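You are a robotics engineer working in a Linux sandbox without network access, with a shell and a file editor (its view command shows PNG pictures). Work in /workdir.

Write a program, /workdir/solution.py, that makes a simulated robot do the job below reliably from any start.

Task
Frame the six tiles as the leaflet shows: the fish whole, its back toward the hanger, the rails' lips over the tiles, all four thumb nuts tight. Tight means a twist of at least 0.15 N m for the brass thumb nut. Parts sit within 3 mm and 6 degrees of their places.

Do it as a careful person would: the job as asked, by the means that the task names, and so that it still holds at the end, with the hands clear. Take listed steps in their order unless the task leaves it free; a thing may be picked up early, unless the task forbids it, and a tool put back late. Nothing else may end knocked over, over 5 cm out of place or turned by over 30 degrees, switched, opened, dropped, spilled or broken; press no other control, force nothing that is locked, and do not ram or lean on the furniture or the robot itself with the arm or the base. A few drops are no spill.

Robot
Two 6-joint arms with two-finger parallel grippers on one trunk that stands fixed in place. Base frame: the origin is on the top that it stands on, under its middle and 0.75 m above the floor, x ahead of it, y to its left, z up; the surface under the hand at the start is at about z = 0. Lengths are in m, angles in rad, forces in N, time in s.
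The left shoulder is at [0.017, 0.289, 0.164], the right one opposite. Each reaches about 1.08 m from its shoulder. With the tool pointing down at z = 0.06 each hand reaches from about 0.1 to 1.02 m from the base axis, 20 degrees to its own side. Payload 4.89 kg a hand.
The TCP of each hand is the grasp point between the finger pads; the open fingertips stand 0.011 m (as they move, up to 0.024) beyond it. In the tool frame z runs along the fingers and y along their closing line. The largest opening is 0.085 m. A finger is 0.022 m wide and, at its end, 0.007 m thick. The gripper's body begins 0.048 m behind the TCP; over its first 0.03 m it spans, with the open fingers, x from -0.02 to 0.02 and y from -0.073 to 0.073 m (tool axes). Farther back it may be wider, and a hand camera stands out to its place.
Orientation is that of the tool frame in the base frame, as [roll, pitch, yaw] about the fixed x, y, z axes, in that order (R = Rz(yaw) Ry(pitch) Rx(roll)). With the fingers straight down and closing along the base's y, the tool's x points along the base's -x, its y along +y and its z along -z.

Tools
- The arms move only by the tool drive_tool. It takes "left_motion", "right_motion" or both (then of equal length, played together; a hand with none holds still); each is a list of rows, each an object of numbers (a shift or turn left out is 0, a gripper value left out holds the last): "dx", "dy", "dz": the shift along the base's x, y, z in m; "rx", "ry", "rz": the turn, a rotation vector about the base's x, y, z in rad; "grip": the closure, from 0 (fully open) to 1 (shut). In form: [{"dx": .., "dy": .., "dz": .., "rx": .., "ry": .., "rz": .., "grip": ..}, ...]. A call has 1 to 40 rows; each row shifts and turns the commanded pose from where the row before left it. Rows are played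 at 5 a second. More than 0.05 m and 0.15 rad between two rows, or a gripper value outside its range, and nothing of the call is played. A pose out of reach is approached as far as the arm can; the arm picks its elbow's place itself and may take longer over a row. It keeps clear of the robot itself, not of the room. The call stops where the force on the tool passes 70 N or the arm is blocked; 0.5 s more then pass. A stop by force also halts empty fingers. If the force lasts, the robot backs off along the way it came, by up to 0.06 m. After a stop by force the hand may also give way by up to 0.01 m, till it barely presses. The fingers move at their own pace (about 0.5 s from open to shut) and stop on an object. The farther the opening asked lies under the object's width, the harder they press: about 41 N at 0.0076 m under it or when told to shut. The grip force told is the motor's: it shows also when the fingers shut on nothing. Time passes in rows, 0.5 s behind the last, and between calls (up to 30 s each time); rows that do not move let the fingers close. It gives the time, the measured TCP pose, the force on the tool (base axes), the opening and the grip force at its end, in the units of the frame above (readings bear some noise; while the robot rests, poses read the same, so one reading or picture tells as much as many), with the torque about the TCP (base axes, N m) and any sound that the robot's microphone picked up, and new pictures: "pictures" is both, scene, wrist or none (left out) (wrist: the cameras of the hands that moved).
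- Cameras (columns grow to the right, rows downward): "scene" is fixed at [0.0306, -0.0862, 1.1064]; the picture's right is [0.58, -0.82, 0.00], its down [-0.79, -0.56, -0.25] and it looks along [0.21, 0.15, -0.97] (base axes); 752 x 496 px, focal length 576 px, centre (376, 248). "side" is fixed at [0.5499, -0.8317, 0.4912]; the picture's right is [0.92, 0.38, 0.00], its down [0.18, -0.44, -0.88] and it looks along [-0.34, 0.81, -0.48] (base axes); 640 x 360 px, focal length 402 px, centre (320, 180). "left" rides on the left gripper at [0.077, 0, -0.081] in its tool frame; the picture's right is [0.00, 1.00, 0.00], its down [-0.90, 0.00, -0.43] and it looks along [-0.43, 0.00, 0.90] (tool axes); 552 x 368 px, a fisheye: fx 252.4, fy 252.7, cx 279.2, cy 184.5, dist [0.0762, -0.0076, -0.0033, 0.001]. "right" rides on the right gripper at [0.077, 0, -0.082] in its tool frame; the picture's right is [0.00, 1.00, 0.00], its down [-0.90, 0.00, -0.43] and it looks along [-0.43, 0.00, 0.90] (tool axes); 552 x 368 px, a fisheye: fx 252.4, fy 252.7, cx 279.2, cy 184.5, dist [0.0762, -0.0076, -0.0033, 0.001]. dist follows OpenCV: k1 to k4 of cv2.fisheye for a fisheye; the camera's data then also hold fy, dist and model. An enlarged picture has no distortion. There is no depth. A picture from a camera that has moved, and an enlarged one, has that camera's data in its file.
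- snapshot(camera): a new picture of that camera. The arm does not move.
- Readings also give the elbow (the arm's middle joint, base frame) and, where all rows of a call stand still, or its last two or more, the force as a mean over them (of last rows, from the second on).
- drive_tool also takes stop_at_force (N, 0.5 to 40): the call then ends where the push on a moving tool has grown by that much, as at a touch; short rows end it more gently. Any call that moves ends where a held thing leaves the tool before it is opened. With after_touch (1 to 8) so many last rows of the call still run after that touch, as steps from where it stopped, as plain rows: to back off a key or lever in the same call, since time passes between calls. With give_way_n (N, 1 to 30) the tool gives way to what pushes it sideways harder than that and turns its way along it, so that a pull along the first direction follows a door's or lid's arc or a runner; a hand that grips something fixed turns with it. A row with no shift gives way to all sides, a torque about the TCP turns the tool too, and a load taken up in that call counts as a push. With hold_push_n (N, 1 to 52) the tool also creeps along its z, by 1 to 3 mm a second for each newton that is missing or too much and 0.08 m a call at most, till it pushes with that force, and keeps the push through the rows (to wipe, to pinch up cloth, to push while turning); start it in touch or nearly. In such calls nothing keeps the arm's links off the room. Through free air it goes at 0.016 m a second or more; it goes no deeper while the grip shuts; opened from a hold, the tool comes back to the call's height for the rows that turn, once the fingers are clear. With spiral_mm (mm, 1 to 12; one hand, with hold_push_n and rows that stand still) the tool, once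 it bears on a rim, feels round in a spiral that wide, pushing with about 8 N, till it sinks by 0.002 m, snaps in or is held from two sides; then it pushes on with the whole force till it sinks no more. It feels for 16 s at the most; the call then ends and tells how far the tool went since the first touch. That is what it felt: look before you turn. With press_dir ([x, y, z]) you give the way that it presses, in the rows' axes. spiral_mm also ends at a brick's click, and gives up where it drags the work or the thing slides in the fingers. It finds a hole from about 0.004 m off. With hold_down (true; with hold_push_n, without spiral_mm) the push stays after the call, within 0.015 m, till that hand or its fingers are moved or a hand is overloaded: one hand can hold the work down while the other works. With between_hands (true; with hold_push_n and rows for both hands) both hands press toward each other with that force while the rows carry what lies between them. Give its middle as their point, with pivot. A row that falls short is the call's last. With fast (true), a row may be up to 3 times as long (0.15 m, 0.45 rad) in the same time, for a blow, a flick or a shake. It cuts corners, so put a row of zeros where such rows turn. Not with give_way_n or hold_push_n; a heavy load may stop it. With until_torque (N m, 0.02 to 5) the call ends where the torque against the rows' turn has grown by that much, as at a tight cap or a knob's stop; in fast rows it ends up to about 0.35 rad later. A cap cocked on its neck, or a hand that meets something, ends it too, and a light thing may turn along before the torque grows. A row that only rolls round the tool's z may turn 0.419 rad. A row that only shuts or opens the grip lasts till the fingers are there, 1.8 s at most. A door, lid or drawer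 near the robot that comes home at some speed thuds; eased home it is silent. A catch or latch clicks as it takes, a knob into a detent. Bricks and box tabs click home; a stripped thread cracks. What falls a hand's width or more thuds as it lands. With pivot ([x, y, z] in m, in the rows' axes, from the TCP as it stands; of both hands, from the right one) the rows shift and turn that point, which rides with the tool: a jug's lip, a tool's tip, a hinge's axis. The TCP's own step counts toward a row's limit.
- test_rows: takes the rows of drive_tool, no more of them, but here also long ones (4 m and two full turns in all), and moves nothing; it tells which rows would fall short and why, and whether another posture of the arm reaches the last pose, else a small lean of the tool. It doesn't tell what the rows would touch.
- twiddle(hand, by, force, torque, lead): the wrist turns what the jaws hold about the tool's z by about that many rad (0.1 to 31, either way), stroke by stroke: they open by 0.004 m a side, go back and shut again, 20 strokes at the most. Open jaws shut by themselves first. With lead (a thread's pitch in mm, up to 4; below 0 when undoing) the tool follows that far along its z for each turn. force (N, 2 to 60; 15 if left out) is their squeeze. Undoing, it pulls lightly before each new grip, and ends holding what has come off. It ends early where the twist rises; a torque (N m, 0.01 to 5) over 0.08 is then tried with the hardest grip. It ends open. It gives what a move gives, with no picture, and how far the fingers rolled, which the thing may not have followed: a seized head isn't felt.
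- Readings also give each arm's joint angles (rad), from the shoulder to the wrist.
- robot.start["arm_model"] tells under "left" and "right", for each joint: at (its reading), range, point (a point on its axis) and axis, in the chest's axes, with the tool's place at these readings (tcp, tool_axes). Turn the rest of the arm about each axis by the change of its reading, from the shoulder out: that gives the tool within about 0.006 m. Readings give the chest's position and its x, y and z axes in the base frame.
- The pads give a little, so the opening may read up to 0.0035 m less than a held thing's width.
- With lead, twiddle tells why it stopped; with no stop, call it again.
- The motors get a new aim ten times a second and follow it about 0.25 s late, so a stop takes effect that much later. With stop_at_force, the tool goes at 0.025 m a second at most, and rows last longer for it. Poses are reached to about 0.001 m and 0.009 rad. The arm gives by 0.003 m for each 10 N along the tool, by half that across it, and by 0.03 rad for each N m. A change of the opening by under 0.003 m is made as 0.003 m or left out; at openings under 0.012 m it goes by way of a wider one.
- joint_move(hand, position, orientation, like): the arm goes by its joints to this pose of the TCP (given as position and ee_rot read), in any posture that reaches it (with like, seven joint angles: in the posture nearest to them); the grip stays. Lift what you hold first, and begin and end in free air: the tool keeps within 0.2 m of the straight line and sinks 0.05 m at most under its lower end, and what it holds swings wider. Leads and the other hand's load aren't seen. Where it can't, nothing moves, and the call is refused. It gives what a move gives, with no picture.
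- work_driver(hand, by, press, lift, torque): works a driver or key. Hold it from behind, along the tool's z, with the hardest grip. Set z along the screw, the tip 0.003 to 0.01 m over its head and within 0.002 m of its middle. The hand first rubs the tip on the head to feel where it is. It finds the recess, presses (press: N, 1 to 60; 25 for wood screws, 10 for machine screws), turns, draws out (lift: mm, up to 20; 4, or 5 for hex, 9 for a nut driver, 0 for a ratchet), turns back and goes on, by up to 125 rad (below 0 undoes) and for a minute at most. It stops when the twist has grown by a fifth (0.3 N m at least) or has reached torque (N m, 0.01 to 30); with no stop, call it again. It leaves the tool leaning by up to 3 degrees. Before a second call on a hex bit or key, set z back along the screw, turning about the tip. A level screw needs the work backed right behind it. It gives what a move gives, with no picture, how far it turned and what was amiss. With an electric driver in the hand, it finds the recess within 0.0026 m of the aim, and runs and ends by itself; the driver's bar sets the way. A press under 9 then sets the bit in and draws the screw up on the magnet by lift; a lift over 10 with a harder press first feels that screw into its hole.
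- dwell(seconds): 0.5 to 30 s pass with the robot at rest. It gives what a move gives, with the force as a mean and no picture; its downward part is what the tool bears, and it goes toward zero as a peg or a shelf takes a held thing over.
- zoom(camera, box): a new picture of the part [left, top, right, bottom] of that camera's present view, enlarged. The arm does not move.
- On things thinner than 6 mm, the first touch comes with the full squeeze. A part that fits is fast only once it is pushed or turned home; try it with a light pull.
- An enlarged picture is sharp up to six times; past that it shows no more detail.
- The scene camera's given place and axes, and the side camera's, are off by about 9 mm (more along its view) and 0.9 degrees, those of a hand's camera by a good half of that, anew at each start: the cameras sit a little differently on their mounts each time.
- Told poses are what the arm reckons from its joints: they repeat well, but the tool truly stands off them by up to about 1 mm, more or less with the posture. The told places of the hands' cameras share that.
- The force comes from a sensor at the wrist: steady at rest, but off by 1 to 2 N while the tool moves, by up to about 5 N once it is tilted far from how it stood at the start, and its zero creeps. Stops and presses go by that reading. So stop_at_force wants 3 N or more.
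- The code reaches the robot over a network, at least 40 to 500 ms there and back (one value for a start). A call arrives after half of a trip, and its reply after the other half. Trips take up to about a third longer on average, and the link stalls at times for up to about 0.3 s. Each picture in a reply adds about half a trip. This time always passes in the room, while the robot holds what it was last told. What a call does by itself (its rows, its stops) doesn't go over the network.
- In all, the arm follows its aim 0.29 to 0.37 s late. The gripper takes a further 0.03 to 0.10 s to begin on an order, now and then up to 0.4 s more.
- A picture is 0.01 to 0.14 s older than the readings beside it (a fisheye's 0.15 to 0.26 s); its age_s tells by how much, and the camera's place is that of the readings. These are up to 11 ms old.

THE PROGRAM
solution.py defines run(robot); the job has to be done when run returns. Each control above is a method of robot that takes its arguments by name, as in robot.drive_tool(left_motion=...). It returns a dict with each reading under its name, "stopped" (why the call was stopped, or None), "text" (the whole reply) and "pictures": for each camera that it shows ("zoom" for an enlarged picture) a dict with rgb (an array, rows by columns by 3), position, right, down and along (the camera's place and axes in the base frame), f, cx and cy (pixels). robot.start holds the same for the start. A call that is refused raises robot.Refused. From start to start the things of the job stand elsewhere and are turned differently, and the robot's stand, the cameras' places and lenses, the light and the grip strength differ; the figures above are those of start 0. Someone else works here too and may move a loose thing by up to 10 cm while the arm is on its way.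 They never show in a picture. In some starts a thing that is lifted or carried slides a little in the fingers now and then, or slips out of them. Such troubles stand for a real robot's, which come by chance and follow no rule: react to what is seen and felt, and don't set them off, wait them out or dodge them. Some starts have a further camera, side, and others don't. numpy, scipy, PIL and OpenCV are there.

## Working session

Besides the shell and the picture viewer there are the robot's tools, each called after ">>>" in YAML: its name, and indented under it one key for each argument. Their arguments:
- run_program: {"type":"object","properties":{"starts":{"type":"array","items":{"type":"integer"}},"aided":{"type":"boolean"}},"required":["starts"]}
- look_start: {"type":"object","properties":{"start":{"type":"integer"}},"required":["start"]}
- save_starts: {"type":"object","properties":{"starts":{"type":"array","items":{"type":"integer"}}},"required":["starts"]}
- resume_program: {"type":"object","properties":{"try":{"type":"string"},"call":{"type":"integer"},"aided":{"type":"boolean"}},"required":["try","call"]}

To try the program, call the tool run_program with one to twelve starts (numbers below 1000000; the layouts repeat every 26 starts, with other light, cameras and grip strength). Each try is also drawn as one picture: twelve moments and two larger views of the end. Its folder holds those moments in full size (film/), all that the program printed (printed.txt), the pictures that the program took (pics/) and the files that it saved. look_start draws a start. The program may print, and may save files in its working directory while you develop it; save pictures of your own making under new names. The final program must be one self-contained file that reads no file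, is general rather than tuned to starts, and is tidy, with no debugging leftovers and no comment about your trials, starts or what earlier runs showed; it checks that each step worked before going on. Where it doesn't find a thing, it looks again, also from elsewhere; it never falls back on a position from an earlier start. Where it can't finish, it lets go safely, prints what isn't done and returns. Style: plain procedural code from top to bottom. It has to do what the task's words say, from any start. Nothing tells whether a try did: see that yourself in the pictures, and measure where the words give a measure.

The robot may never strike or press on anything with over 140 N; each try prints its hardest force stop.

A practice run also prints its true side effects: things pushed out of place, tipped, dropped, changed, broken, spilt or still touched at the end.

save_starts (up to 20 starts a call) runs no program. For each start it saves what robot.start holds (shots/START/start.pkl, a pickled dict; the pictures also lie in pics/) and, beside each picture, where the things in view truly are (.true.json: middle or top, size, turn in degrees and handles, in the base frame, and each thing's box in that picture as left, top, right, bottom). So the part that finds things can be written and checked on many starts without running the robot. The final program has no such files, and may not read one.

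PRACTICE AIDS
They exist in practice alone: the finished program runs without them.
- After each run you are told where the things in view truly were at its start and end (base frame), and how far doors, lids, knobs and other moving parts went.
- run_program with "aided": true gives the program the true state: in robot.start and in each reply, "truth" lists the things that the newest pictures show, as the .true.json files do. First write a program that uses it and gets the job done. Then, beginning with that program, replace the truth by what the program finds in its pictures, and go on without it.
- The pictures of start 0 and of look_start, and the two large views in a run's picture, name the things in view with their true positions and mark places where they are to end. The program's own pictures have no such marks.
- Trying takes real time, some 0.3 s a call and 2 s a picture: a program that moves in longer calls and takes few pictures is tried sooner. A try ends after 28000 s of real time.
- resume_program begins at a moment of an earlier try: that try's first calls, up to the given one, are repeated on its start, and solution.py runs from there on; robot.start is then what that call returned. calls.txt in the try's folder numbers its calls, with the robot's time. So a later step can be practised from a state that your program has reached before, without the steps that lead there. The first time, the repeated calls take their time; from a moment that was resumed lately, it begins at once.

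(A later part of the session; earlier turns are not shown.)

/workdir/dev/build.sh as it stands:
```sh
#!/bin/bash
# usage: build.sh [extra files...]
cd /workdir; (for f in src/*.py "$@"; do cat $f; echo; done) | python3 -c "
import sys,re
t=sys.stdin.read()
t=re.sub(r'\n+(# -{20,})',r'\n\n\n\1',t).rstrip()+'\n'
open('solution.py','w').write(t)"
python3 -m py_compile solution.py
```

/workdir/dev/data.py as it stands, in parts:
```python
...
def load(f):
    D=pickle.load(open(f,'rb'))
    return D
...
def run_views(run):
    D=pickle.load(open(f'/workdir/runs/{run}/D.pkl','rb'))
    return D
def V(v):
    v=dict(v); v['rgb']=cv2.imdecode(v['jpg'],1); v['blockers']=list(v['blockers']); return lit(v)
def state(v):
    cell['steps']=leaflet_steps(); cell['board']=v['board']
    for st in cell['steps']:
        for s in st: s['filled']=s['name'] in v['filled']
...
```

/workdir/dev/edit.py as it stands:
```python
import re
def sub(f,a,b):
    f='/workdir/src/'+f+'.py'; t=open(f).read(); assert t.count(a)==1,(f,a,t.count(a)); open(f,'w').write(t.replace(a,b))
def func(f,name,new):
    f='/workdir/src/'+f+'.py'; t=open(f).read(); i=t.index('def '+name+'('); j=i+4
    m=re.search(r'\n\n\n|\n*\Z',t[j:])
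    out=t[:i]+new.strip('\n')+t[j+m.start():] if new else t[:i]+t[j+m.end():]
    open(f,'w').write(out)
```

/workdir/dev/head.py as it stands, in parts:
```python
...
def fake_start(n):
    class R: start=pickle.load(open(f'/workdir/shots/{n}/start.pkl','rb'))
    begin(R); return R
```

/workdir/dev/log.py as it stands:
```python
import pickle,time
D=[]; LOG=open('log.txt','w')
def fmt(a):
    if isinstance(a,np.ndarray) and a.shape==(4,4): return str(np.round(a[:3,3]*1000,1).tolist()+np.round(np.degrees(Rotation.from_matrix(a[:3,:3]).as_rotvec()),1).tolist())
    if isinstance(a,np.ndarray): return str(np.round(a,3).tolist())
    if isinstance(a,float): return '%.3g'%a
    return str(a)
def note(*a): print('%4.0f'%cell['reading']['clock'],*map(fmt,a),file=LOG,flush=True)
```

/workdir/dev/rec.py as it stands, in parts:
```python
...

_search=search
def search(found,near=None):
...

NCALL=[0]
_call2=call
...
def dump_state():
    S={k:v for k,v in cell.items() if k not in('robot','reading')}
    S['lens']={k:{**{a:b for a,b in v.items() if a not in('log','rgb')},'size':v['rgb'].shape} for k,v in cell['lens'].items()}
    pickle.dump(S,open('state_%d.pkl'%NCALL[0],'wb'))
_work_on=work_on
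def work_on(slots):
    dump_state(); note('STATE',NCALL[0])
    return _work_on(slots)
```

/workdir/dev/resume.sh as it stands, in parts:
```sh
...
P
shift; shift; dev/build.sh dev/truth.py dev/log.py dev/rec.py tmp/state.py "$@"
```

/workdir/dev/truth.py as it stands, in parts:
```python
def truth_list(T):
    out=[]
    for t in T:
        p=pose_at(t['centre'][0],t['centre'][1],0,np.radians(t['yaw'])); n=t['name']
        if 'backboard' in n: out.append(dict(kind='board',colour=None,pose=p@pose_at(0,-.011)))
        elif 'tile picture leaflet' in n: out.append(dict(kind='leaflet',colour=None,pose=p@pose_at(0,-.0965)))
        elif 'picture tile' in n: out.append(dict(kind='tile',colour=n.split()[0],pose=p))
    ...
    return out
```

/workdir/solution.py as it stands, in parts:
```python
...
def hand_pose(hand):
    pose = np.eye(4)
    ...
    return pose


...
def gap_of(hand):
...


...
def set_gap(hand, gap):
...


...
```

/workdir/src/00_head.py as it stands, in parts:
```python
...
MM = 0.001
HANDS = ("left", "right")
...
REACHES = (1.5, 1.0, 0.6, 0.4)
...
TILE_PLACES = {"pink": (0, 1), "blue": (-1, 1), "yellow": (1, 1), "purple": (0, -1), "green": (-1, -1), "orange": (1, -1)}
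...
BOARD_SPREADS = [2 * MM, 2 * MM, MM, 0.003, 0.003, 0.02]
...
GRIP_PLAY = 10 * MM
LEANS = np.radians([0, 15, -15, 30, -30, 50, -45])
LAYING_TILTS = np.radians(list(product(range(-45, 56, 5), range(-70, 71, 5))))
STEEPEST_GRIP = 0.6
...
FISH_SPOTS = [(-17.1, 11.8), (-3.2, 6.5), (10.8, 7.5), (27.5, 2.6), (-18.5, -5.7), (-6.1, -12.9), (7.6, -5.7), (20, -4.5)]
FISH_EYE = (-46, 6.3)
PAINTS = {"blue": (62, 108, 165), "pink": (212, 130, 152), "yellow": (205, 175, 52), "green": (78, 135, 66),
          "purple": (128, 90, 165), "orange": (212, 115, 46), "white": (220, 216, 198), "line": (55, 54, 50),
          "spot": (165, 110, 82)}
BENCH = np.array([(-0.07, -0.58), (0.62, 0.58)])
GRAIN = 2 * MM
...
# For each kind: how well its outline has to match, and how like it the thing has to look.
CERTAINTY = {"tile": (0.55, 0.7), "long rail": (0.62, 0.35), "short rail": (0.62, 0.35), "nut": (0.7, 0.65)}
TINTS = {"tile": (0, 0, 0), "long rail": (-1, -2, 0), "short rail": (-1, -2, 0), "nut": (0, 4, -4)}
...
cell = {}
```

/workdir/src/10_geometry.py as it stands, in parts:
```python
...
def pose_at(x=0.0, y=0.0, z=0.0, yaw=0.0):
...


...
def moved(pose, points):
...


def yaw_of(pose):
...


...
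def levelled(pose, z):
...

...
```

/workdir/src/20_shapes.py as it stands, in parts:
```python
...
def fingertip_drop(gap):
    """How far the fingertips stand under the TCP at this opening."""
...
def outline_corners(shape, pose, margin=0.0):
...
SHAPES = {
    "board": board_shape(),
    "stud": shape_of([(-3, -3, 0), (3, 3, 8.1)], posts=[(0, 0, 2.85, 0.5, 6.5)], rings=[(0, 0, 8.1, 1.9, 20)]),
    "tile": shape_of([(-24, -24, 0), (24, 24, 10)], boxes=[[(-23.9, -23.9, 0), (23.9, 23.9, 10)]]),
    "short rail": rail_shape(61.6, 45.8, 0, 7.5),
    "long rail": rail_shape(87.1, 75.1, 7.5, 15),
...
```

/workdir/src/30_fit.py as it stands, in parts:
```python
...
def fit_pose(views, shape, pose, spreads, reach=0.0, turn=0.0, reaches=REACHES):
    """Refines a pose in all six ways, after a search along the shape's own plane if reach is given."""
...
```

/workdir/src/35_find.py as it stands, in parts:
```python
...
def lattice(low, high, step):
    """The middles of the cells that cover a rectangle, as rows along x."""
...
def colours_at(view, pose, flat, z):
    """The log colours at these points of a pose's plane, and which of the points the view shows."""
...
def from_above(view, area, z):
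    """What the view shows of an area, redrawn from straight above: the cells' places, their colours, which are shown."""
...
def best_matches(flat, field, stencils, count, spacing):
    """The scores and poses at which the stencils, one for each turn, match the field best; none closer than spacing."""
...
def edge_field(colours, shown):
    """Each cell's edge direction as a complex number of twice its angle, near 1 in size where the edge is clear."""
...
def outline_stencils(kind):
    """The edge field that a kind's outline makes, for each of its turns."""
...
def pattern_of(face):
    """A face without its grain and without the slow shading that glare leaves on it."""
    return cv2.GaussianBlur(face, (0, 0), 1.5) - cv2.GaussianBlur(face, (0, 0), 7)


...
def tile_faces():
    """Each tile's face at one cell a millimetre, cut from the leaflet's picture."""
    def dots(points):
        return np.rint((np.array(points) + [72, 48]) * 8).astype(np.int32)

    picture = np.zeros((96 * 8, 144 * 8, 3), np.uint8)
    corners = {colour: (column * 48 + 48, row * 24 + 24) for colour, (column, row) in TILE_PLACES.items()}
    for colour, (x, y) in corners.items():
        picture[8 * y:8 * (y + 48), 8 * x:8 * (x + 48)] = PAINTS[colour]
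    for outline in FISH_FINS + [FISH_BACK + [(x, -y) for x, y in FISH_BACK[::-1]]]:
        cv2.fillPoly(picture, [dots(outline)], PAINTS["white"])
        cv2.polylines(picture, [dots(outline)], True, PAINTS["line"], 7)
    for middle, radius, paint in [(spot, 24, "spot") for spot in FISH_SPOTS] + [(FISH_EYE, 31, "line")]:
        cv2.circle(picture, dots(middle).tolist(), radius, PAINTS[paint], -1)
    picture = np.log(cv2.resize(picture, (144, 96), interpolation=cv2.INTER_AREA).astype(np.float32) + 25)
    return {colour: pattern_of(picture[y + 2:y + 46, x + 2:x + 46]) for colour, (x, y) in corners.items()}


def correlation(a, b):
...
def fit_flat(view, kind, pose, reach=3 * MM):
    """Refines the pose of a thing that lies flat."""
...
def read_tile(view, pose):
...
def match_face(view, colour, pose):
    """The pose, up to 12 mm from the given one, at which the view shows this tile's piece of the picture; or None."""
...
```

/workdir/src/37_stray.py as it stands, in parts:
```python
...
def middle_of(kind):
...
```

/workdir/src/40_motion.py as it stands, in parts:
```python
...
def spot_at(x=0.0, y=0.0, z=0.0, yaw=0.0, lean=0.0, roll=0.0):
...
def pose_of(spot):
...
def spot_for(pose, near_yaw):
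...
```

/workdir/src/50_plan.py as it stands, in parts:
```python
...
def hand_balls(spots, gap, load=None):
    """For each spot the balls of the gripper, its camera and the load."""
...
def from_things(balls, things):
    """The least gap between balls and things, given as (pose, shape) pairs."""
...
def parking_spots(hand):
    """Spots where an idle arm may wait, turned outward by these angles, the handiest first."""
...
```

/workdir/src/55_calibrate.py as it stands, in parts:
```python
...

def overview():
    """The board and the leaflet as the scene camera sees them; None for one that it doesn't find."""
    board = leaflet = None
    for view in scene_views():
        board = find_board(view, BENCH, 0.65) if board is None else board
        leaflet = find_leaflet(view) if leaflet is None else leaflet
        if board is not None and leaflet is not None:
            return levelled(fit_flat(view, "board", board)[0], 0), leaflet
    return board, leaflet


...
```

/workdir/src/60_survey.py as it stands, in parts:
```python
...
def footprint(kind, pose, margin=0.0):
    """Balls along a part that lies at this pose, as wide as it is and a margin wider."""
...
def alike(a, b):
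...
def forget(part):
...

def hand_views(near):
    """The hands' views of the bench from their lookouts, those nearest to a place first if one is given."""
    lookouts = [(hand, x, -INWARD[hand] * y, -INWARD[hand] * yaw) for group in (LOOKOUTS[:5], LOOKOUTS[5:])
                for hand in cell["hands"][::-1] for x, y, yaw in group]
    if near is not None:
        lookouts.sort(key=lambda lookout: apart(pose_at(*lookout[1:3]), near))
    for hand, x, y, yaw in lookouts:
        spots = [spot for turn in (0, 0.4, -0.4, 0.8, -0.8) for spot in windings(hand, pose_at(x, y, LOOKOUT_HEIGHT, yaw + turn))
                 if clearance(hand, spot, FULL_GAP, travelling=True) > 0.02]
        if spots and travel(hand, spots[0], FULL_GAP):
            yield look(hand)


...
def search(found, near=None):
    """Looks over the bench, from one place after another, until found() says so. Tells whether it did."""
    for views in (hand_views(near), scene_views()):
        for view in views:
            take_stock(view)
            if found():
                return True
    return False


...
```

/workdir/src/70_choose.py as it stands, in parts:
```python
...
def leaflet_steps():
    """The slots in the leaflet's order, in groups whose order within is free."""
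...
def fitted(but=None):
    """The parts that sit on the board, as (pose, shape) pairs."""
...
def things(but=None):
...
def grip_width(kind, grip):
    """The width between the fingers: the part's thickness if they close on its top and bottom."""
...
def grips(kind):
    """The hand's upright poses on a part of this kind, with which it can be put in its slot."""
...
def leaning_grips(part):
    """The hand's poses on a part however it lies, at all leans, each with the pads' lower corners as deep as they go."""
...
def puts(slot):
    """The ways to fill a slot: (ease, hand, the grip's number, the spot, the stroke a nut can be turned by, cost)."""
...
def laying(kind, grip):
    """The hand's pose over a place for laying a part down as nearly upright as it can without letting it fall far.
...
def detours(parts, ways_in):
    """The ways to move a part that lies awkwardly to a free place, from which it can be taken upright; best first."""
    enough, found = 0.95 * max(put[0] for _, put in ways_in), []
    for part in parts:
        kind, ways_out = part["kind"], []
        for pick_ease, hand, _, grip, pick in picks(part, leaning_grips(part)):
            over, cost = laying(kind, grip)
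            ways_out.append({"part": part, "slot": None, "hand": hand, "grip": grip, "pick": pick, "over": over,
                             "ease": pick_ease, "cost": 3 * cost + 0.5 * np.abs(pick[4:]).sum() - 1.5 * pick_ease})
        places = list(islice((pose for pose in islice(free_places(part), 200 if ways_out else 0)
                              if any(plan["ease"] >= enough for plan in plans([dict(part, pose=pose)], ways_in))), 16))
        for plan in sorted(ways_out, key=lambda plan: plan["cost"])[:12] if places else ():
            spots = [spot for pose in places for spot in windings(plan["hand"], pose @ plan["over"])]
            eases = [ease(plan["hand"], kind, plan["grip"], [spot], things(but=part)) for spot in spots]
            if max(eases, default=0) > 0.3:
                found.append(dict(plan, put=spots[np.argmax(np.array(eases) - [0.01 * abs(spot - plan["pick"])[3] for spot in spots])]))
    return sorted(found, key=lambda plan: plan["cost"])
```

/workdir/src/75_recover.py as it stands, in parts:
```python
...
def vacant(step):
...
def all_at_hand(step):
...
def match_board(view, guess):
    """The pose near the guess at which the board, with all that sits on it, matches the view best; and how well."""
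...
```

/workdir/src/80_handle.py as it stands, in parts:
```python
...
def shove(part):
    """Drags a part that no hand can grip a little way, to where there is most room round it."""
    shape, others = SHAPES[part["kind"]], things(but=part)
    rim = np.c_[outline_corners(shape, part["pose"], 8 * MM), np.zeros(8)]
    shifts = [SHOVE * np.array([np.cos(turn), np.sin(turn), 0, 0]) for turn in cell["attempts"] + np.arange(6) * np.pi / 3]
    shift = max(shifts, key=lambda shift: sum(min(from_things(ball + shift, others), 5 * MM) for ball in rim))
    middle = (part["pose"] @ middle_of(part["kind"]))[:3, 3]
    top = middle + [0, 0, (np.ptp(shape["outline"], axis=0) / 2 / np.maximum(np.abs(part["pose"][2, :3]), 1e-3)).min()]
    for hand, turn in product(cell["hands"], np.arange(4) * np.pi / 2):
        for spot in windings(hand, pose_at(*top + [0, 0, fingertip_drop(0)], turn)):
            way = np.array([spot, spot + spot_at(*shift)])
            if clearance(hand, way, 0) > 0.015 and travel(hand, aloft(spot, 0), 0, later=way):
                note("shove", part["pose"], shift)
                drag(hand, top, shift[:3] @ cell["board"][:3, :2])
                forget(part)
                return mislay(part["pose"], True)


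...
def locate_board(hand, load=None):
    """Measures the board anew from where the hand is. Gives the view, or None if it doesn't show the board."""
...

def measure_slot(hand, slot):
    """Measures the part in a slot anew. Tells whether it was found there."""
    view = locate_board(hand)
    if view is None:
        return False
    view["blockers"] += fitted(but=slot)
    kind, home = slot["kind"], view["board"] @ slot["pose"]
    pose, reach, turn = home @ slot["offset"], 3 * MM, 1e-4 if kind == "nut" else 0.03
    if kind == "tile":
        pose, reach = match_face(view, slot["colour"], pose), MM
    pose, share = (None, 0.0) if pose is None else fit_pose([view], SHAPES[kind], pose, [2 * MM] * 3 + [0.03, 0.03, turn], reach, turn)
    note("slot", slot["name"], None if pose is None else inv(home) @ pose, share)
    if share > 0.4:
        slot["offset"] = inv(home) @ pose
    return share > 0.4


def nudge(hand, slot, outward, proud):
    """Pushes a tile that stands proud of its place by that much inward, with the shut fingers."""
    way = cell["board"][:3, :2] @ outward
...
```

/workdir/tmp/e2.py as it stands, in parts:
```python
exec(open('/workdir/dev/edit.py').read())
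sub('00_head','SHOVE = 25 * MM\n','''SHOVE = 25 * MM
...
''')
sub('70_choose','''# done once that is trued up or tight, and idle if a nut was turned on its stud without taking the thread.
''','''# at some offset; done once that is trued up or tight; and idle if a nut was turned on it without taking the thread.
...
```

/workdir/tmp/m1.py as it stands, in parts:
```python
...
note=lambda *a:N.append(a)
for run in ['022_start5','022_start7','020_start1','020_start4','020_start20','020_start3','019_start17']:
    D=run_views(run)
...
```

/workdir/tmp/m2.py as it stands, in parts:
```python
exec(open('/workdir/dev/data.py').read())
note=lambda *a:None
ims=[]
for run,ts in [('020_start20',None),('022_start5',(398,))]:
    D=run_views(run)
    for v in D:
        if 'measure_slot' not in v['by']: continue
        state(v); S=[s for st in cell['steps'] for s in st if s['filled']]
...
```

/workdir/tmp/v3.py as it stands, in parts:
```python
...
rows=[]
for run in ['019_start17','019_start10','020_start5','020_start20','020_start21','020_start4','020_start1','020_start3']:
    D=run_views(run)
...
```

View /workdir/tmp/a.png

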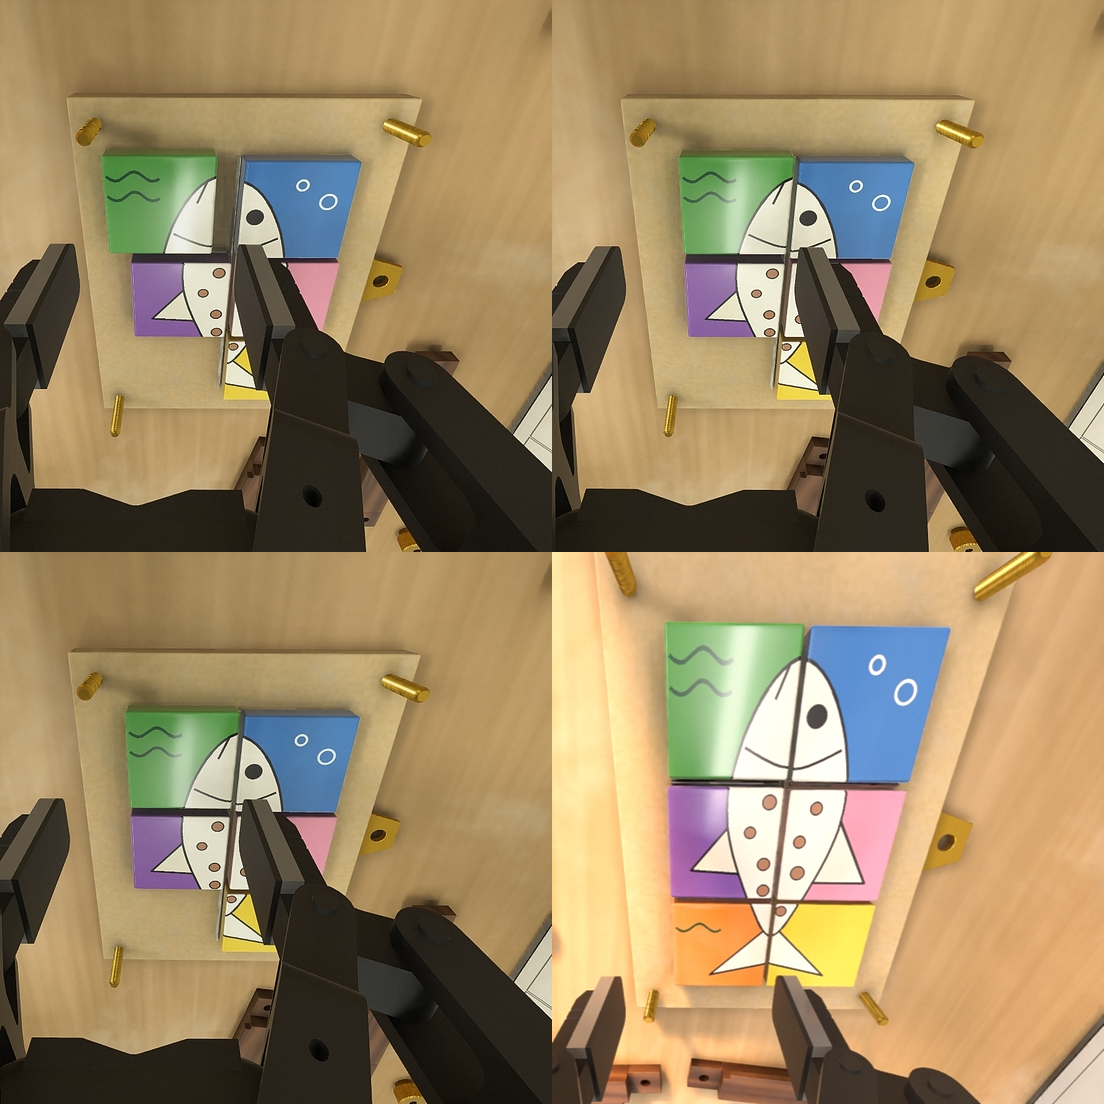

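```bash
cd /workdir; cat > tmp/m3.py <<'P'
exec(open('/workdir/dev/data.py').read())
note=lambda *a:None
acc={}
for run in ['022_start5','022_start7','020_start20','019_start17']:
    for v in run_views(run):
        if 'measure_slot' not in v['by']: continue
        state(v); S=[s for st in cell['steps'] for s in st if s['filled']]
        if S[-1]['kind']!='tile': continue
        w=V(v); B,share=match_board(w,cell['board'])
        for slot in S[:-1]:
            u=dict(w,blockers=w['blockers']+fitted(but=slot))
            q,s=fit_pose([u],SHAPES['tile'],B@slot['pose'],[2*MM]*3+[.03]*3,MM,.03)
            f,sh=colours_at(u,q,lattice([-24*MM]*2,[24*MM]*2,MM/8),10*MM)
            if s>.65 and sh.mean()>.9: acc.setdefault(slot['colour'],[]).append(np.where(sh[...,None],np.exp(f)-25,np.nan))
    if run=='022_start5':
        slot=S[5]; 
im=np.zeros((96*8,144*8,3),np.uint8)
for c,(col,row) in TILE_PLACES.items():
    if c in acc: im[(row*24+24)*8:(row*24+72)*8,(col*48+48)*8:(col*48+96)*8]=np.nan_to_num(np.nanmedian(acc[c],axis=0))
print({c:len(a) for c,a in acc.items()})
v=[v for v in run_views('022_start5') if 'measure_slot' in v['by'] and int(v['t'])==398][0]; state(v); w=V(v); B,_=match_board(w,cell['board'])
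f,_=colours_at(w,B@pose_at(.051,-.0255,.014),lattice([-24*MM]*2,[24*MM]*2,MM/8),10*MM); im[:384,768:]=np.clip(np.exp(f)-25,0,255)
im=im[::-1].copy()
for x in range(-70,71,10):
    cv2.line(im,((x+72)*8,0),((x+72)*8,767),(255,0,0),1); cv2.putText(im,str(x),((x+72)*8+2,12),0,.4,(0,0,0))
for y in range(-40,41,10):
    cv2.line(im,(0,(48-y)*8),(1151,(48-y)*8),(255,0,0),1); cv2.putText(im,str(y),(0,(48-y)*8-2),0,.4,(0,0,0))
cv2.imwrite('tmp/a.png',im[...,::-1])
P
OMP_NUM_THREADS=1 python3 tmp/m3.py
```

```text
{'pink': 20, 'blue': 14, 'yellow': 11, 'purple': 14, 'green': 7}
```

View /workdir/tmp/a.png

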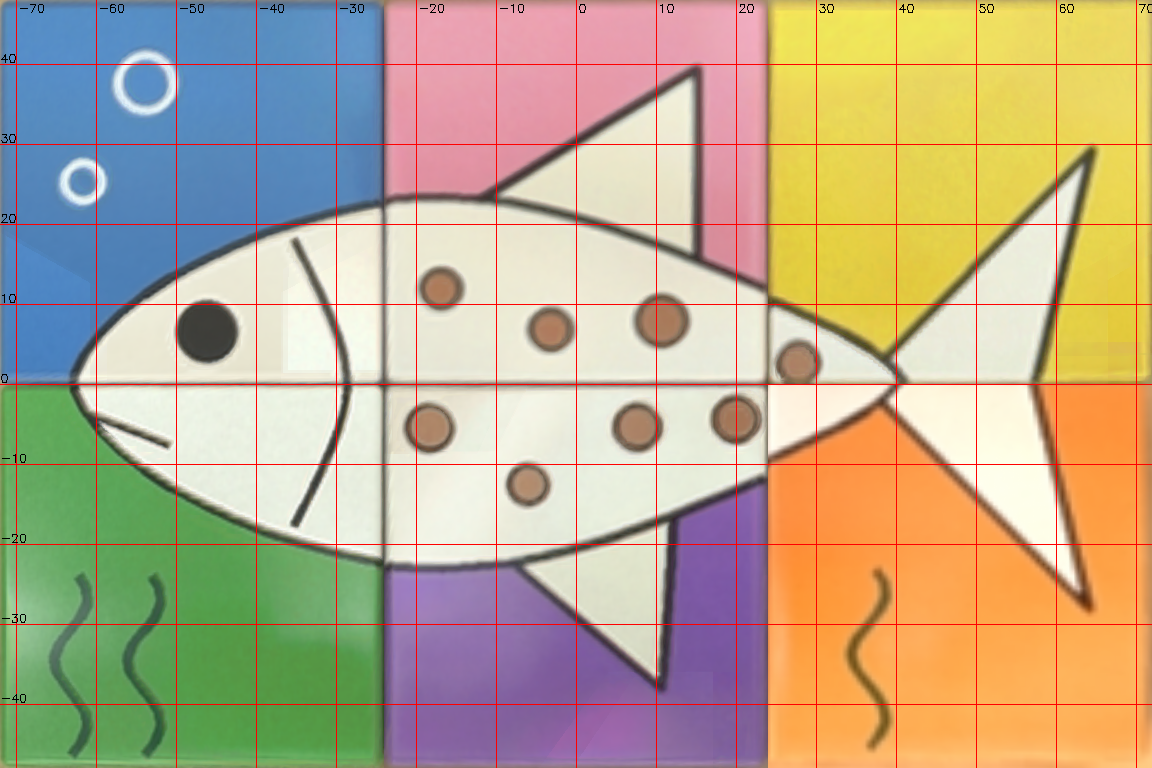

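```bash
cd /workdir; cat > tmp/e3.py <<'P'
exec(open('/workdir/dev/edit.py').read())
sub('00_head','FISH_EYE = (-46, 6.3)\n','''FISH_EYE = (-46, 6.3)
FISH_LINES = [[(-35.2, 18), (-31, 10), (-28.7, 3), (-28.7, -3), (-31, -10), (-35.2, -18)], [(-60, -4), (-51, -7.7)]]
WEEDS = [[(x + 2.2 * np.cos((y + 26.5) / 2.5), y) for y in range(-46, -23)] for x in (-63.1, -54, 36.7)]
BUBBLES = [((-53.8, 37.6), 3.7), ((-61.7, 25.3), 2.5)]
''')
sub('35_find','''    for middle, radius, paint in [(spot, 24, "spot") for spot in FISH_SPOTS] + [(FISH_EYE, 31, "line")]:
        cv2.circle(picture, dots(middle).tolist(), radius, PAINTS[paint], -1)
''','''    cv2.polylines(picture, [dots(line) for line in FISH_LINES + WEEDS], False, PAINTS["line"], 6)
    for middle, radius, paint in [(spot, 24, "spot") for spot in FISH_SPOTS] + [(FISH_EYE, 31, "line")]:
        cv2.circle(picture, dots(middle).tolist(), radius, PAINTS[paint], -1)
    for middle, radius in BUBBLES:
        cv2.circle(picture, dots(middle).tolist(), int(8 * radius), PAINTS["white"], 7)
''')
P
python3 tmp/e3.py
cat > tmp/m4.py <<'P'
exec(open('/workdir/dev/data.py').read())
note=lambda *a:N.append(a)
N=[];cases=[]
for run in ['022_start5','022_start7','020_start1','020_start4','020_start20','020_start3','019_start17']:
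    for v in run_views(run):
        if 'measure_slot' not in v['by']: continue
        state(v); S=[s for st in cell['steps'] for s in st if s['filled']]
        if S[-1]['kind']!='tile': continue
        w=V(v); pose,share=match_board(w,cell['board'])
        bare=dict(w,blockers=w['blockers']+fitted()); fine,fs=fit_pose([bare],SHAPES['board'],pose,BOARD_SPREADS,reaches=REACHES[1:]); B=fine if fs>.6 else pose
        slot=S[-1]; w['blockers']+=fitted(but=slot); cases.append((run,w,B@slot['pose'],slot['colour']))
for a,b in [(1.5,7),(1.5,4),(1.0,3),(1.0,4)]:
    def pattern_of(face): return cv2.GaussianBlur(face, (0, 0), a) - cv2.GaussianBlur(face, (0, 0), b)
    tile_faces.cache_clear(); R=[];W=[];E=[]
    for run,w,home,c in cases:
        N=[]; p=match_face(w,c,home); R.append(N[0][2])
        if p is not None:
            q,s=fit_pose([w],SHAPES['tile'],p,[2*MM]*3+[.03]*3,reaches=REACHES[1:]); E.append([*(inv(p)@q)[:2,3]*1000,s,*(inv(home)@q)[:2,3]*1000])
        for turn in (1,2,3):
            N=[]; match_face(w,c,home@pose_at(yaw=turn*np.pi/2)); W.append(N[0][2])
    E=np.array(E)
    print(a,b,np.round(np.sort(R)[:8],2),'wrong',np.round(np.sort(W)[-5:],2),'dev',np.round(np.sort(np.abs(E[:,:2]).max(1))[-5:],1),'share',np.round(np.sort(E[:,2])[:4],2), 'big',np.round([e[3:] for e in E if 1.7<np.abs(e[3:]).max()<5],1).tolist())
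P
OMP_NUM_THREADS=1 python3 tmp/m4.py
```

```text
1.5 7 [0.48 0.5  0.61 0.75 0.83 0.84 0.86 0.87] wrong [0.35 0.35 0.37 0.37 0.37] dev [0.9 0.9 0.9 1.1 1.3] share [0.62 0.63 0.65 0.65] big [[0.7, 2.3]]
1.5 4 [0.66 0.66 0.66 0.81 0.87 0.89 0.9  0.91] wrong [0.31 0.32 0.33 0.34 0.37] dev [0.8 0.8 0.8 0.9 0.9] share [0.62 0.63 0.65 0.65] big [[0.7, 2.3]]
1.0 3 [0.71 0.75 0.75 0.83 0.86 0.88 0.88 0.9 ] wrong [0.26 0.26 0.27 0.28 0.29] dev [0.8 0.9 0.9 1.1 1.3] share [0.48 0.62 0.63 0.65] big [[0.7, 2.3], [-1.7, 0.6]]
1.0 4 [0.68 0.69 0.7  0.82 0.86 0.89 0.9  0.9 ] wrong [0.28 0.28 0.28 0.29 0.32] dev [0.8 0.9 0.9 1.1 1.3] share [0.48 0.62 0.63 0.65] big [[0.7, 2.3], [-1.7, 0.6]]
```

```bash
cd /workdir; cat > tmp/m5.py <<'P'
exec(open('/workdir/dev/data.py').read())
note=lambda *a:None
C=[]
for run in ['022_start5','022_start7','020_start1','020_start4','020_start20','020_start3','019_start17','020_start21','019_start10']:
    for v in run_views(run):
        if not ({'hand_views','confirm','scene_views'}&set(v['by'])) or 'overview' in v['by']: continue
        state(v); w=V(v); plan=from_above(w,BENCH,12*MM)
        if plan is None: continue
        for score,pose in best_matches(plan[0],edge_field(*plan[1:]),outline_stencils('tile'),8,.02):
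            if score>.55 and from_things(footprint('tile',pose,-6*MM),[(cell['board'],SHAPES['board'])])>0: C.append((v['by'][0],w,fit_flat(w,'tile',pose)[0]))
R={}
for a,b in [(1.5,7),(1.5,4),(1.5,5)]:
    def pattern_of(face): return cv2.GaussianBlur(face, (0, 0), a) - cv2.GaussianBlur(face, (0, 0), b)
    tile_faces.cache_clear(); R[b]=np.array([read_tile(w,p)[0] for _,w,p in C])
o=np.argsort(R[7])
for i in o:
    if .3<R[7][i]<.85 or .3<R[4][i]<.8: print(C[i][0],*[round(R[b][i],2) for b in (7,5,4)],end=' | ')
print(len(C))
P
OMP_NUM_THREADS=1 python3 tmp/m5.py
```

```text
hand_views 0.3 0.27 0.25 | hand_views 0.42 0.48 0.51 | hand_views 0.56 0.61 0.63 | hand_views 0.57 0.62 0.63 | hand_views 0.59 0.63 0.64 | hand_views 0.59 0.45 0.35 | hand_views 0.6 0.66 0.69 | hand_views 0.6 0.67 0.7 | hand_views 0.6 0.66 0.69 | hand_views 0.61 0.66 0.68 | hand_views 0.62 0.64 0.65 | hand_views 0.71 0.61 0.52 | confirm 0.73 0.8 0.83 | hand_views 0.75 0.77 0.78 | hand_views 0.76 0.71 0.67 | hand_views 0.76 0.71 0.67 | hand_views 0.79 0.76 0.74 | confirm 0.81 0.87 0.89 | hand_views 0.82 0.82 0.82 | confirm 0.82 0.84 0.86 | hand_views 0.82 0.79 0.76 | scene_views 0.83 0.78 0.74 | hand_views 0.83 0.77 0.72 | scene_views 0.83 0.78 0.74 | hand_views 0.83 0.76 0.71 | scene_views 0.83 0.78 0.75 | scene_views 0.83 0.78 0.74 | hand_views 0.83 0.85 0.85 | hand_views 0.83 0.8 0.77 | scene_views 0.83 0.79 0.76 | scene_views 0.83 0.79 0.75 | scene_views 0.83 0.79 0.75 | scene_views 0.83 0.79 0.75 | hand_views 0.84 0.79 0.75 | scene_views 0.84 0.79 0.76 | scene_views 0.84 0.8 0.76 | hand_views 0.84 0.81 0.79 | scene_views 0.84 0.79 0.76 | hand_views 0.84 0.81 0.78 | scene_views 0.84 0.8 0.77 | scene_views 0.84 0.8 0.76 | confirm 0.84 0.9 0.93 | scene_views 0.84 0.8 0.76 | scene_views 0.84 0.8 0.76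 | hand_views 0.85 0.8 0.76 | confirm 0.85 0.88 0.89 | scene_views 0.85 0.81 0.77 | hand_views 0.85 0.83 0.81 | hand_views 0.85 0.8 0.75 | hand_views 0.85 0.86 0.87 | hand_views 0.85 0.8 0.76 | scene_views 0.85 0.81 0.78 | hand_views 0.85 0.81 0.76 | scene_views 0.86 0.81 0.78 | hand_views 0.86 0.8 0.76 | hand_views 0.86 0.81 0.77 | scene_views 0.86 0.81 0.78 | scene_views 0.86 0.82 0.78 | scene_views 0.86 0.82 0.78 | scene_views 0.86 0.82 0.79 | scene_views 0.86 0.83 0.8 | hand_views 0.86 0.81 0.78 | hand_views 0.87 0.81 0.77 | scene_views 0.87 0.83 0.8 | hand_views 0.87 0.83 0.79 | hand_views 0.87 0.82 0.79 | hand_views 0.87 0.83 0.8 | hand_views 0.88 0.83 0.79 | hand_views 0.88 0.83 0.78 | hand_views 0.88 0.83 0.79 | hand_views 0.88 0.83 0.78 | hand_views 0.89 0.84 0.8 | 484
```

```bash
cd /workdir; cat > tmp/e4.py <<'P'
exec(open('/workdir/dev/edit.py').read())
sub('35_find','cv2.GaussianBlur(face, (0, 0), 7)','cv2.GaussianBlur(face, (0, 0), 5)')
sub('00_head','"tile": (0.55, 0.7)','"tile": (0.55, 0.6)')
func('35_find','match_face','''
def match_face(view, colour, poses):
    """The pose, up to 12 mm from one of these, at which the view shows this tile's piece of the picture; or None."""
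    best, match = None, 0.48
    for pose in poses:
        faces, shown = colours_at(view, pose, lattice([-34 * MM] * 2, [34 * MM] * 2, MM), 10 * MM)
        for x, y in product(range(-12, 13), repeat=2):
            cut = np.s_[y + 12:y + 56, x + 12:x + 56]
            if shown[cut].mean() > 0.5:
                likeness = correlation(pattern_of(faces[cut])[shown[cut]], tile_faces()[colour][shown[cut]])
                if likeness > match:
                    best, match = pose @ pose_at(x * MM, y * MM), likeness
    return best
''')
func('80_handle','measure_slot','''
def measure_slot(hand, slot):
    """Measures the part in a slot anew. Tells whether it was found there."""
    view = locate_board(hand)
    if view is None:
        return False
    view["blockers"] += fitted(but=slot)
    kind, home, yaw = slot["kind"], view["board"] @ slot["pose"], yaw_of(slot["offset"])
    spreads = [2 * MM] * 3 + [0.03, 0.03, 1e-4 if kind == "nut" else 0.03]
    if kind == "tile":
        pose = match_face(view, slot["colour"], [home @ pose_at(yaw=turn) for turn in np.linspace(0, yaw, 1 + int(abs(yaw) / 0.04))])
        pose, share = (None, 0.0) if pose is None else fit_pose([view], SHAPES[kind], pose, spreads, reaches=REACHES[1:])
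    else:
        pose, share = fit_pose([view], SHAPES[kind], home @ slot["offset"], spreads, 3 * MM, spreads[-1])
    note("slot", slot["name"], None if pose is None else inv(home) @ pose, share)
    if share > 0.4:
        slot["offset"] = inv(home) @ pose
    return share > 0.4
''')
P
python3 tmp/e4.py
cat > tmp/d1.py <<'P'
exec(open('/workdir/dev/data.py').read())
note=lambda *a:None
fake_start(0); at={h:parking_spots(h)[0] for h in HANDS}; spot_of=lambda h:at[h]; gap_of=lambda h:0.05
S=pickle.load(open('tmp/strays_024.pkl','rb'))+pickle.load(open('tmp/strays_026.pkl','rb'))
sel=[int(a) for a in sys.argv[1:]] or range(len(S))
for i in sel:
    run,kind,col,p,parts,board,filled,leaflet=S[i]
    if p is None: continue
    cell.update(steps=leaflet_steps(),hands=HANDS,leaflet=leaflet,board=board,parts=[dict(q,sure=True) for q in parts])
    for st in cell['steps']:
        for s in st: s['filled']=s['name'] in filled
    step=[st for st in cell['steps'] if alike(st[0],dict(kind=kind,colour=col))][0]
    if kind=='nut': p=p@pose_at(yaw=np.arctan2(p[2,1],p[2,0]))
    out=[]; t0=time.time(); rel=inv(board)@p@middle_of(kind)
    for hop in range(4):
        flat=p[2,2]>np.cos(.1 if kind=='nut' else .04) and p[2,3]<.0025
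        part=dict(kind=kind,colour=col,pose=levelled(p,0) if flat else p,range=0,sure=True); cell['parts'].append(part)
        if flat and hop: break
        ways=[(s,put) for s in vacant(step) for put in puts(s)]
        P=detours([part],ways); forget(part)
        if not P: out.append('NONE tilt %d grips %d'%(np.degrees(np.arccos(p[2,2])),len(leaning_grips(part)))); break
        q=P[0]; end=pose_of(q['put'])@inv(q['grip']); fall=outline_corners(SHAPES[kind],end)[:,2].min()
        out.append('%d->%d %s e%.1f l%d r%d / l%d r%d fall %d'%(np.degrees(np.arccos(p[2,2])),np.degrees(np.arccos(min(end[2,2],1))),q['hand'][0],q['ease'],*np.degrees(q['pick'][4:]),*np.degrees(q['put'][4:]),fall*1000))
        # settle on the nearest face
        R=end[:3,:3]; k=np.abs(R[2]).argmax(); a=R[:,k]*np.sign(R[2,k])
        if kind=='nut' and k<2: a=np.cross(np.cross(R[:,2],[0,0,1]),R[:,2]); a/=np.linalg.norm(a)
        T=np.eye(4); T[:3,:3]=Rotation.align_vectors([[0,0,1]],[a])[0].as_matrix()@R; T[:3,3]=end[:3,3]
        if kind=='nut': T=T@pose_at(yaw=np.arctan2(T[2,1],T[2,0]))
        T[2,3]-=outline_corners(SHAPES[kind],T)[:,2].min(); p=T
    print(i,run,kind,np.round(rel[:3,3]*1000).tolist(),'%.0fs'%(time.time()-t0),out,flush=True)
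P
OMP_NUM_THREADS=1 timeout 560 python3 tmp/d1.py 2>&1 | tail -50
```

```text
0 024_start5 nut [16.0, -35.0, 30.0] 4s ['2->0 l e0.6 l0 r-2 / l0 r0 fall 0']
1 024_start5 nut [86.0, 44.0, 41.0] 3s ['91->1 l e1.0 l50 r0 / l-39 r0 fall 3']
2 025_start11 tile [-103.0, 65.0, 22.0] 1s ['63->1 l e1.0 l49 r0 / l-14 r0 fall 0']
3 025_start11 nut [87.0, -131.0, 6.0] 3s ['3->0 r e0.7 l-29 r0 / l-29 r0 fall 0']
4 025_start11 short rail [-114.0, -50.0, 25.0] 1s ['72->40 l e0.7 l-14 r18 / l0 r50 fall 0']
5 025_start11 tile [-1.0, 54.0, 20.0] 1s ['3->0 l e0.7 l0 r-3 / l0 r0 fall 0']
6 025_start11 nut [-50.0, 58.0, 18.0] 3s ['3->0 l e0.6 l0 r3 / l0 r0 fall 0']
7 025_start11 long rail [122.0, -57.0, 19.0] 1s ['95->35 l e1.0 l0 r5 / l0 r-55 fall 2']
8 025_start11 short rail [-76.0, 51.0, 50.0] 1s ['13->1 l e1.0 l0 r-1 / l14 r0 fall 0']
9 025_start11 tile [73.0, -48.0, 33.0] 1s ['41->1 l e1.0 l29 r-1 / l-10 r0 fall 0']
10 025_start11 long rail [77.0, 46.0, 31.0] 0s ['NONE tilt 21 grips 0']
11 025_start9 tile [4.0, -48.0, 20.0] 1s ['3->0 l e0.7 l0 r-3 / l0 r0 fall 0']
12 025_start9 nut [-121.0, -86.0, 3.0] 3s ['0->0 l e1.0 l0 r0 / l0 r0 fall 0']
13 025_start9 short rail [-102.0, -80.0, 18.0] 0s ['29->0 l e0.4 l25 r-32 / l35 r0 fall 0']
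14 025_start9 tile [-99.0, -21.0, 25.0] 1s ['16->1 l e1.0 l14 r0 / l0 r0 fall 0']
15 025_start9 nut [-23.0, -1.0, 25.0] 3s ['2->0 l e1.0 l0 r-2 / l0 r0 fall 0']
16 025_start9 long rail [69.0, -69.0, 25.0] 0s ['NONE tilt 70 grips 0']
17 025_start9 tile [-56.0, 55.0, 19.0] 1s ['2->0 l e0.7 l0 r-2 / l0 r0 fall 0']
18 025_start9 long rail [68.0, -69.0, 26.0] 0s ['NONE tilt 67 grips 0']
19 026_start12 nut [-119.0, 94.0, 7.0] 6s ['179->79 l e1.0 l-44 r0 / l55 r0 fall 0', '90->0 r e1.0 l50 r0 / l-39 r0 fall 4']
20 026_start12 short rail [42.0, 67.0, 22.0] 1s ['0->0 l e0.7 l0 r0 / l0 r0 fall 0']
21 026_start12 nut [-136.0, -35.0, 7.0] 6s ['179->80 r e1.0 l-45 r0 / l55 r0 fall 1', '90->4 l e1.0 l-29 r0 / l55 r0 fall 7']
22 026_start12 long rail [57.0, -89.0, 21.0] 0s ['96->40 l e1.0 l14 r6 / l5 r-50 fall 1']
23 026_start12 nut [-136.0, -34.0, 7.0] 6s ['179->80 l e1.0 l-44 r0 / l55 r0 fall 0', '90->0 l e1.0 l50 r0 / l-39 r0 fall 4']
24 026_start12 short rail [-83.0, -82.0, 11.0] 0s ['NONE tilt 69 grips 0']
25 026_start12 long rail [-25.0, -79.0, 37.0] 1s ['15->0 l e1.0 l0 r0 / l14 r0 fall 0']
26 026_start14 nut [-37.0, 44.0, 21.0] 3s ['0->0 l e0.6 l0 r0 / l0 r0 fall 0']
27 026_start14 short rail [124.0, 54.0, 8.0] 1s ['179->125 l e0.1 l-14 r0 / l-5 r55 fall 3', '90->39 l e1.0 l0 r0 / l0 r50 fall 3']
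28 026_start14 long rail [66.0, -50.0, 26.0] 1s ['69->41 l e0.6 l14 r20 / l10 r49 fall 0']
29 026_start14 long rail [95.0, 77.0, 22.0] 0s ['NONE tilt 3 grips 0']
```

```bash
cd /workdir; cat > tmp/e5.py <<'P'
exec(open('/workdir/dev/edit.py').read())
func('70_choose','leaning_grips','''
def to_surface(kind, direction):
    """How far it is from a part's middle to the surface of its outline, in a direction given in its own axes."""
    return (np.ptp(SHAPES[kind]["outline"], axis=0) / 2 / np.maximum(np.abs(direction), 1e-3)).min()


def leaning_grips(part):
    """The hand's poses on a part however it lies, at all leans, each with the pads' lower corners as deep as they go."""
    kind, pose, others, found = part["kind"], part["pose"], things(but=part), []
    closings = [grip[:3, 1] for grip in grips(kind)] + [(0, 0, 1), (0, 0, -1)]
    for (x, y, z), lean, slide in product(closings @ pose[:3, :3].T, LEANS, RAIL_SLIDES if "rail" in kind else [0]):
        hand = pose_of(spot_at(*moved(pose @ middle_of(kind), [slide, 0, 0]), np.arctan2(-x, y), 0, np.arcsin(np.clip(z, -1, 1))))
        width, top = grip_width(kind, inv(pose) @ hand), to_surface(kind, hand[:3, 2] @ pose[:3, :3])
        tip = pose_of(spot_at(lean=lean)) @ pose_at(-7 * MM * np.clip(2 * lean, -1, 1), 0, fingertip_drop(width))
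        for rise in np.arange(-5 * MM, min(top, 0.024) - 2.5 * MM, MM) if abs(z) < STEEPEST_GRIP else ():
            deep = hand @ pose_at(z=rise) @ tip
            balls = hand_balls(spot_for(deep, 0)[None], width + GRIP_PLAY / 2)[0]
            if min((balls[:, 2] - balls[:, 3]).min(), from_things(balls, others)) > 2 * MM:
                found.append(inv(pose) @ deep)
                break
    return found
''')
sub('00_head','LAYING_TILTS','RAIL_SLIDES = np.array([0, -22, 22, -40, 40]) * MM\nLAYING_TILTS')
sub('70_choose','''            over, cost = laying(kind, grip)
''','''            over, cost = laying(kind, grip)
            tip = moved(inv(middle_of(kind)) @ grip, [0, 0, -fingertip_drop(grip_width(kind, grip))])
            cost += 5 * abs(tip[0]) + 30 * max(0, tip @ grip[:3, 2])
''')
sub('80_handle','''    middle = (part["pose"] @ middle_of(part["kind"]))[:3, 3]
    top = middle + [0, 0, (np.ptp(shape["outline"], axis=0) / 2 / np.maximum(np.abs(part["pose"][2, :3]), 1e-3)).min()]
''','''    top = (pose_at(z=to_surface(part["kind"], part["pose"][2, :3])) @ part["pose"] @ middle_of(part["kind"]))[:3, 3]
''')
P
python3 tmp/e5.py; OMP_NUM_THREADS=1 timeout 560 python3 tmp/d1.py 4 7 10 13 16 18 22 24 27 28 29 2>&1 | tail -50
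```

```text
4 025_start11 short rail [-114.0, -50.0, 25.0] 1s ['72->35 r e1.0 l-14 r18 / l0 r55 fall 3']
7 025_start11 long rail [122.0, -57.0, 19.0] 1s ['95->35 l e1.0 l0 r5 / l0 r-55 fall 2']
10 025_start11 long rail [77.0, 46.0, 31.0] 1s ['21->1 l e0.9 l-14 r17 / l0 r0 fall 0']
13 025_start9 short rail [-102.0, -80.0, 18.0] 1s ['29->0 r e1.0 l0 r29 / l-5 r0 fall 0']
16 025_start9 long rail [69.0, -69.0, 25.0] 1s ['70->39 l e1.0 l0 r19 / l0 r50 fall 3']
18 025_start9 long rail [68.0, -69.0, 26.0] 1s ['67->39 l e1.0 l0 r22 / l0 r50 fall 3']
22 026_start12 long rail [57.0, -89.0, 21.0] 1s ['96->40 l e1.0 l14 r6 / l5 r-50 fall 1']
24 026_start12 short rail [-83.0, -82.0, 11.0] 1s ['69->40 l e1.0 l0 r-20 / l0 r-50 fall 2']
27 026_start14 short rail [124.0, 54.0, 8.0] 2s ['179->124 l e1.0 l0 r0 / l-5 r-55 fall 1', '90->40 l e1.0 l0 r0 / l0 r50 fall 3']
28 026_start14 long rail [66.0, -50.0, 26.0] 1s ['69->41 l e0.6 l14 r20 / l10 r49 fall 0']
29 026_start14 long rail [95.0, 77.0, 22.0] 1s ['3->1 l e0.8 l0 r0 / l-5 r0 fall 0']
```

```bash
cd /workdir; python3 - <<'P'
t=open('dev/rec.py').read()
i=t.index('_search=search'); j=t.index('NCALL=[0]')
t=t[:i]+t[j:]
t=t.replace("""def work_on(slots):
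    dump_state(); note('STATE',NCALL[0])
""","""def work_on(slots):
    dump_state(); note('STATE',NCALL[0],slots[0]['name'],'real %d'%(time.time()-T0))
    if cell['searches']>=1 and not all_at_hand(slots) or time.time()-T0>2400: note('GIVE UP'); raise SystemExit
""")
t+="T0=time.time()\n"
open('dev/rec.py','w').write(t)
P
cat > dev/inject.py <<'P'
_follow=follow
INJ={'g':None}
def follow(hand,path,**o):
    if INJ['g'] is None: INJ['g']=np.random.default_rng(int(abs(cell['robot'].start['left_position'][0])*1e4)+SEED)
    g=INJ['g']
    if path is not None and 'pace' in o and CUR[0] in INJ_P and g.random()<INJ_P[CUR[0]]:
        n=len(path) if g.random()<.35 else g.integers(1,len(path)+1)
        _follow(hand,path[:n],**o); w=gap_of(hand)
        set_gap(hand,w+.004); set_gap(hand,w+.012); note('INJECT',CUR[0],inv(cell['board'])@hand_pose(hand)); set_gap(hand,0)
        return False
    return _follow(hand,path,**o)
CUR=[None]
_carry_out=carry_out
def carry_out(plan):
    CUR[0]=plan['part']['kind'] if plan['slot'] else None
    return _carry_out(plan)
P
dev/build.sh dev/truth.py dev/log.py dev/rec.py; python3 -m pyflakes solution.py 2>&1 | head
```

```text
python3.13: No module named pyflakes
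```

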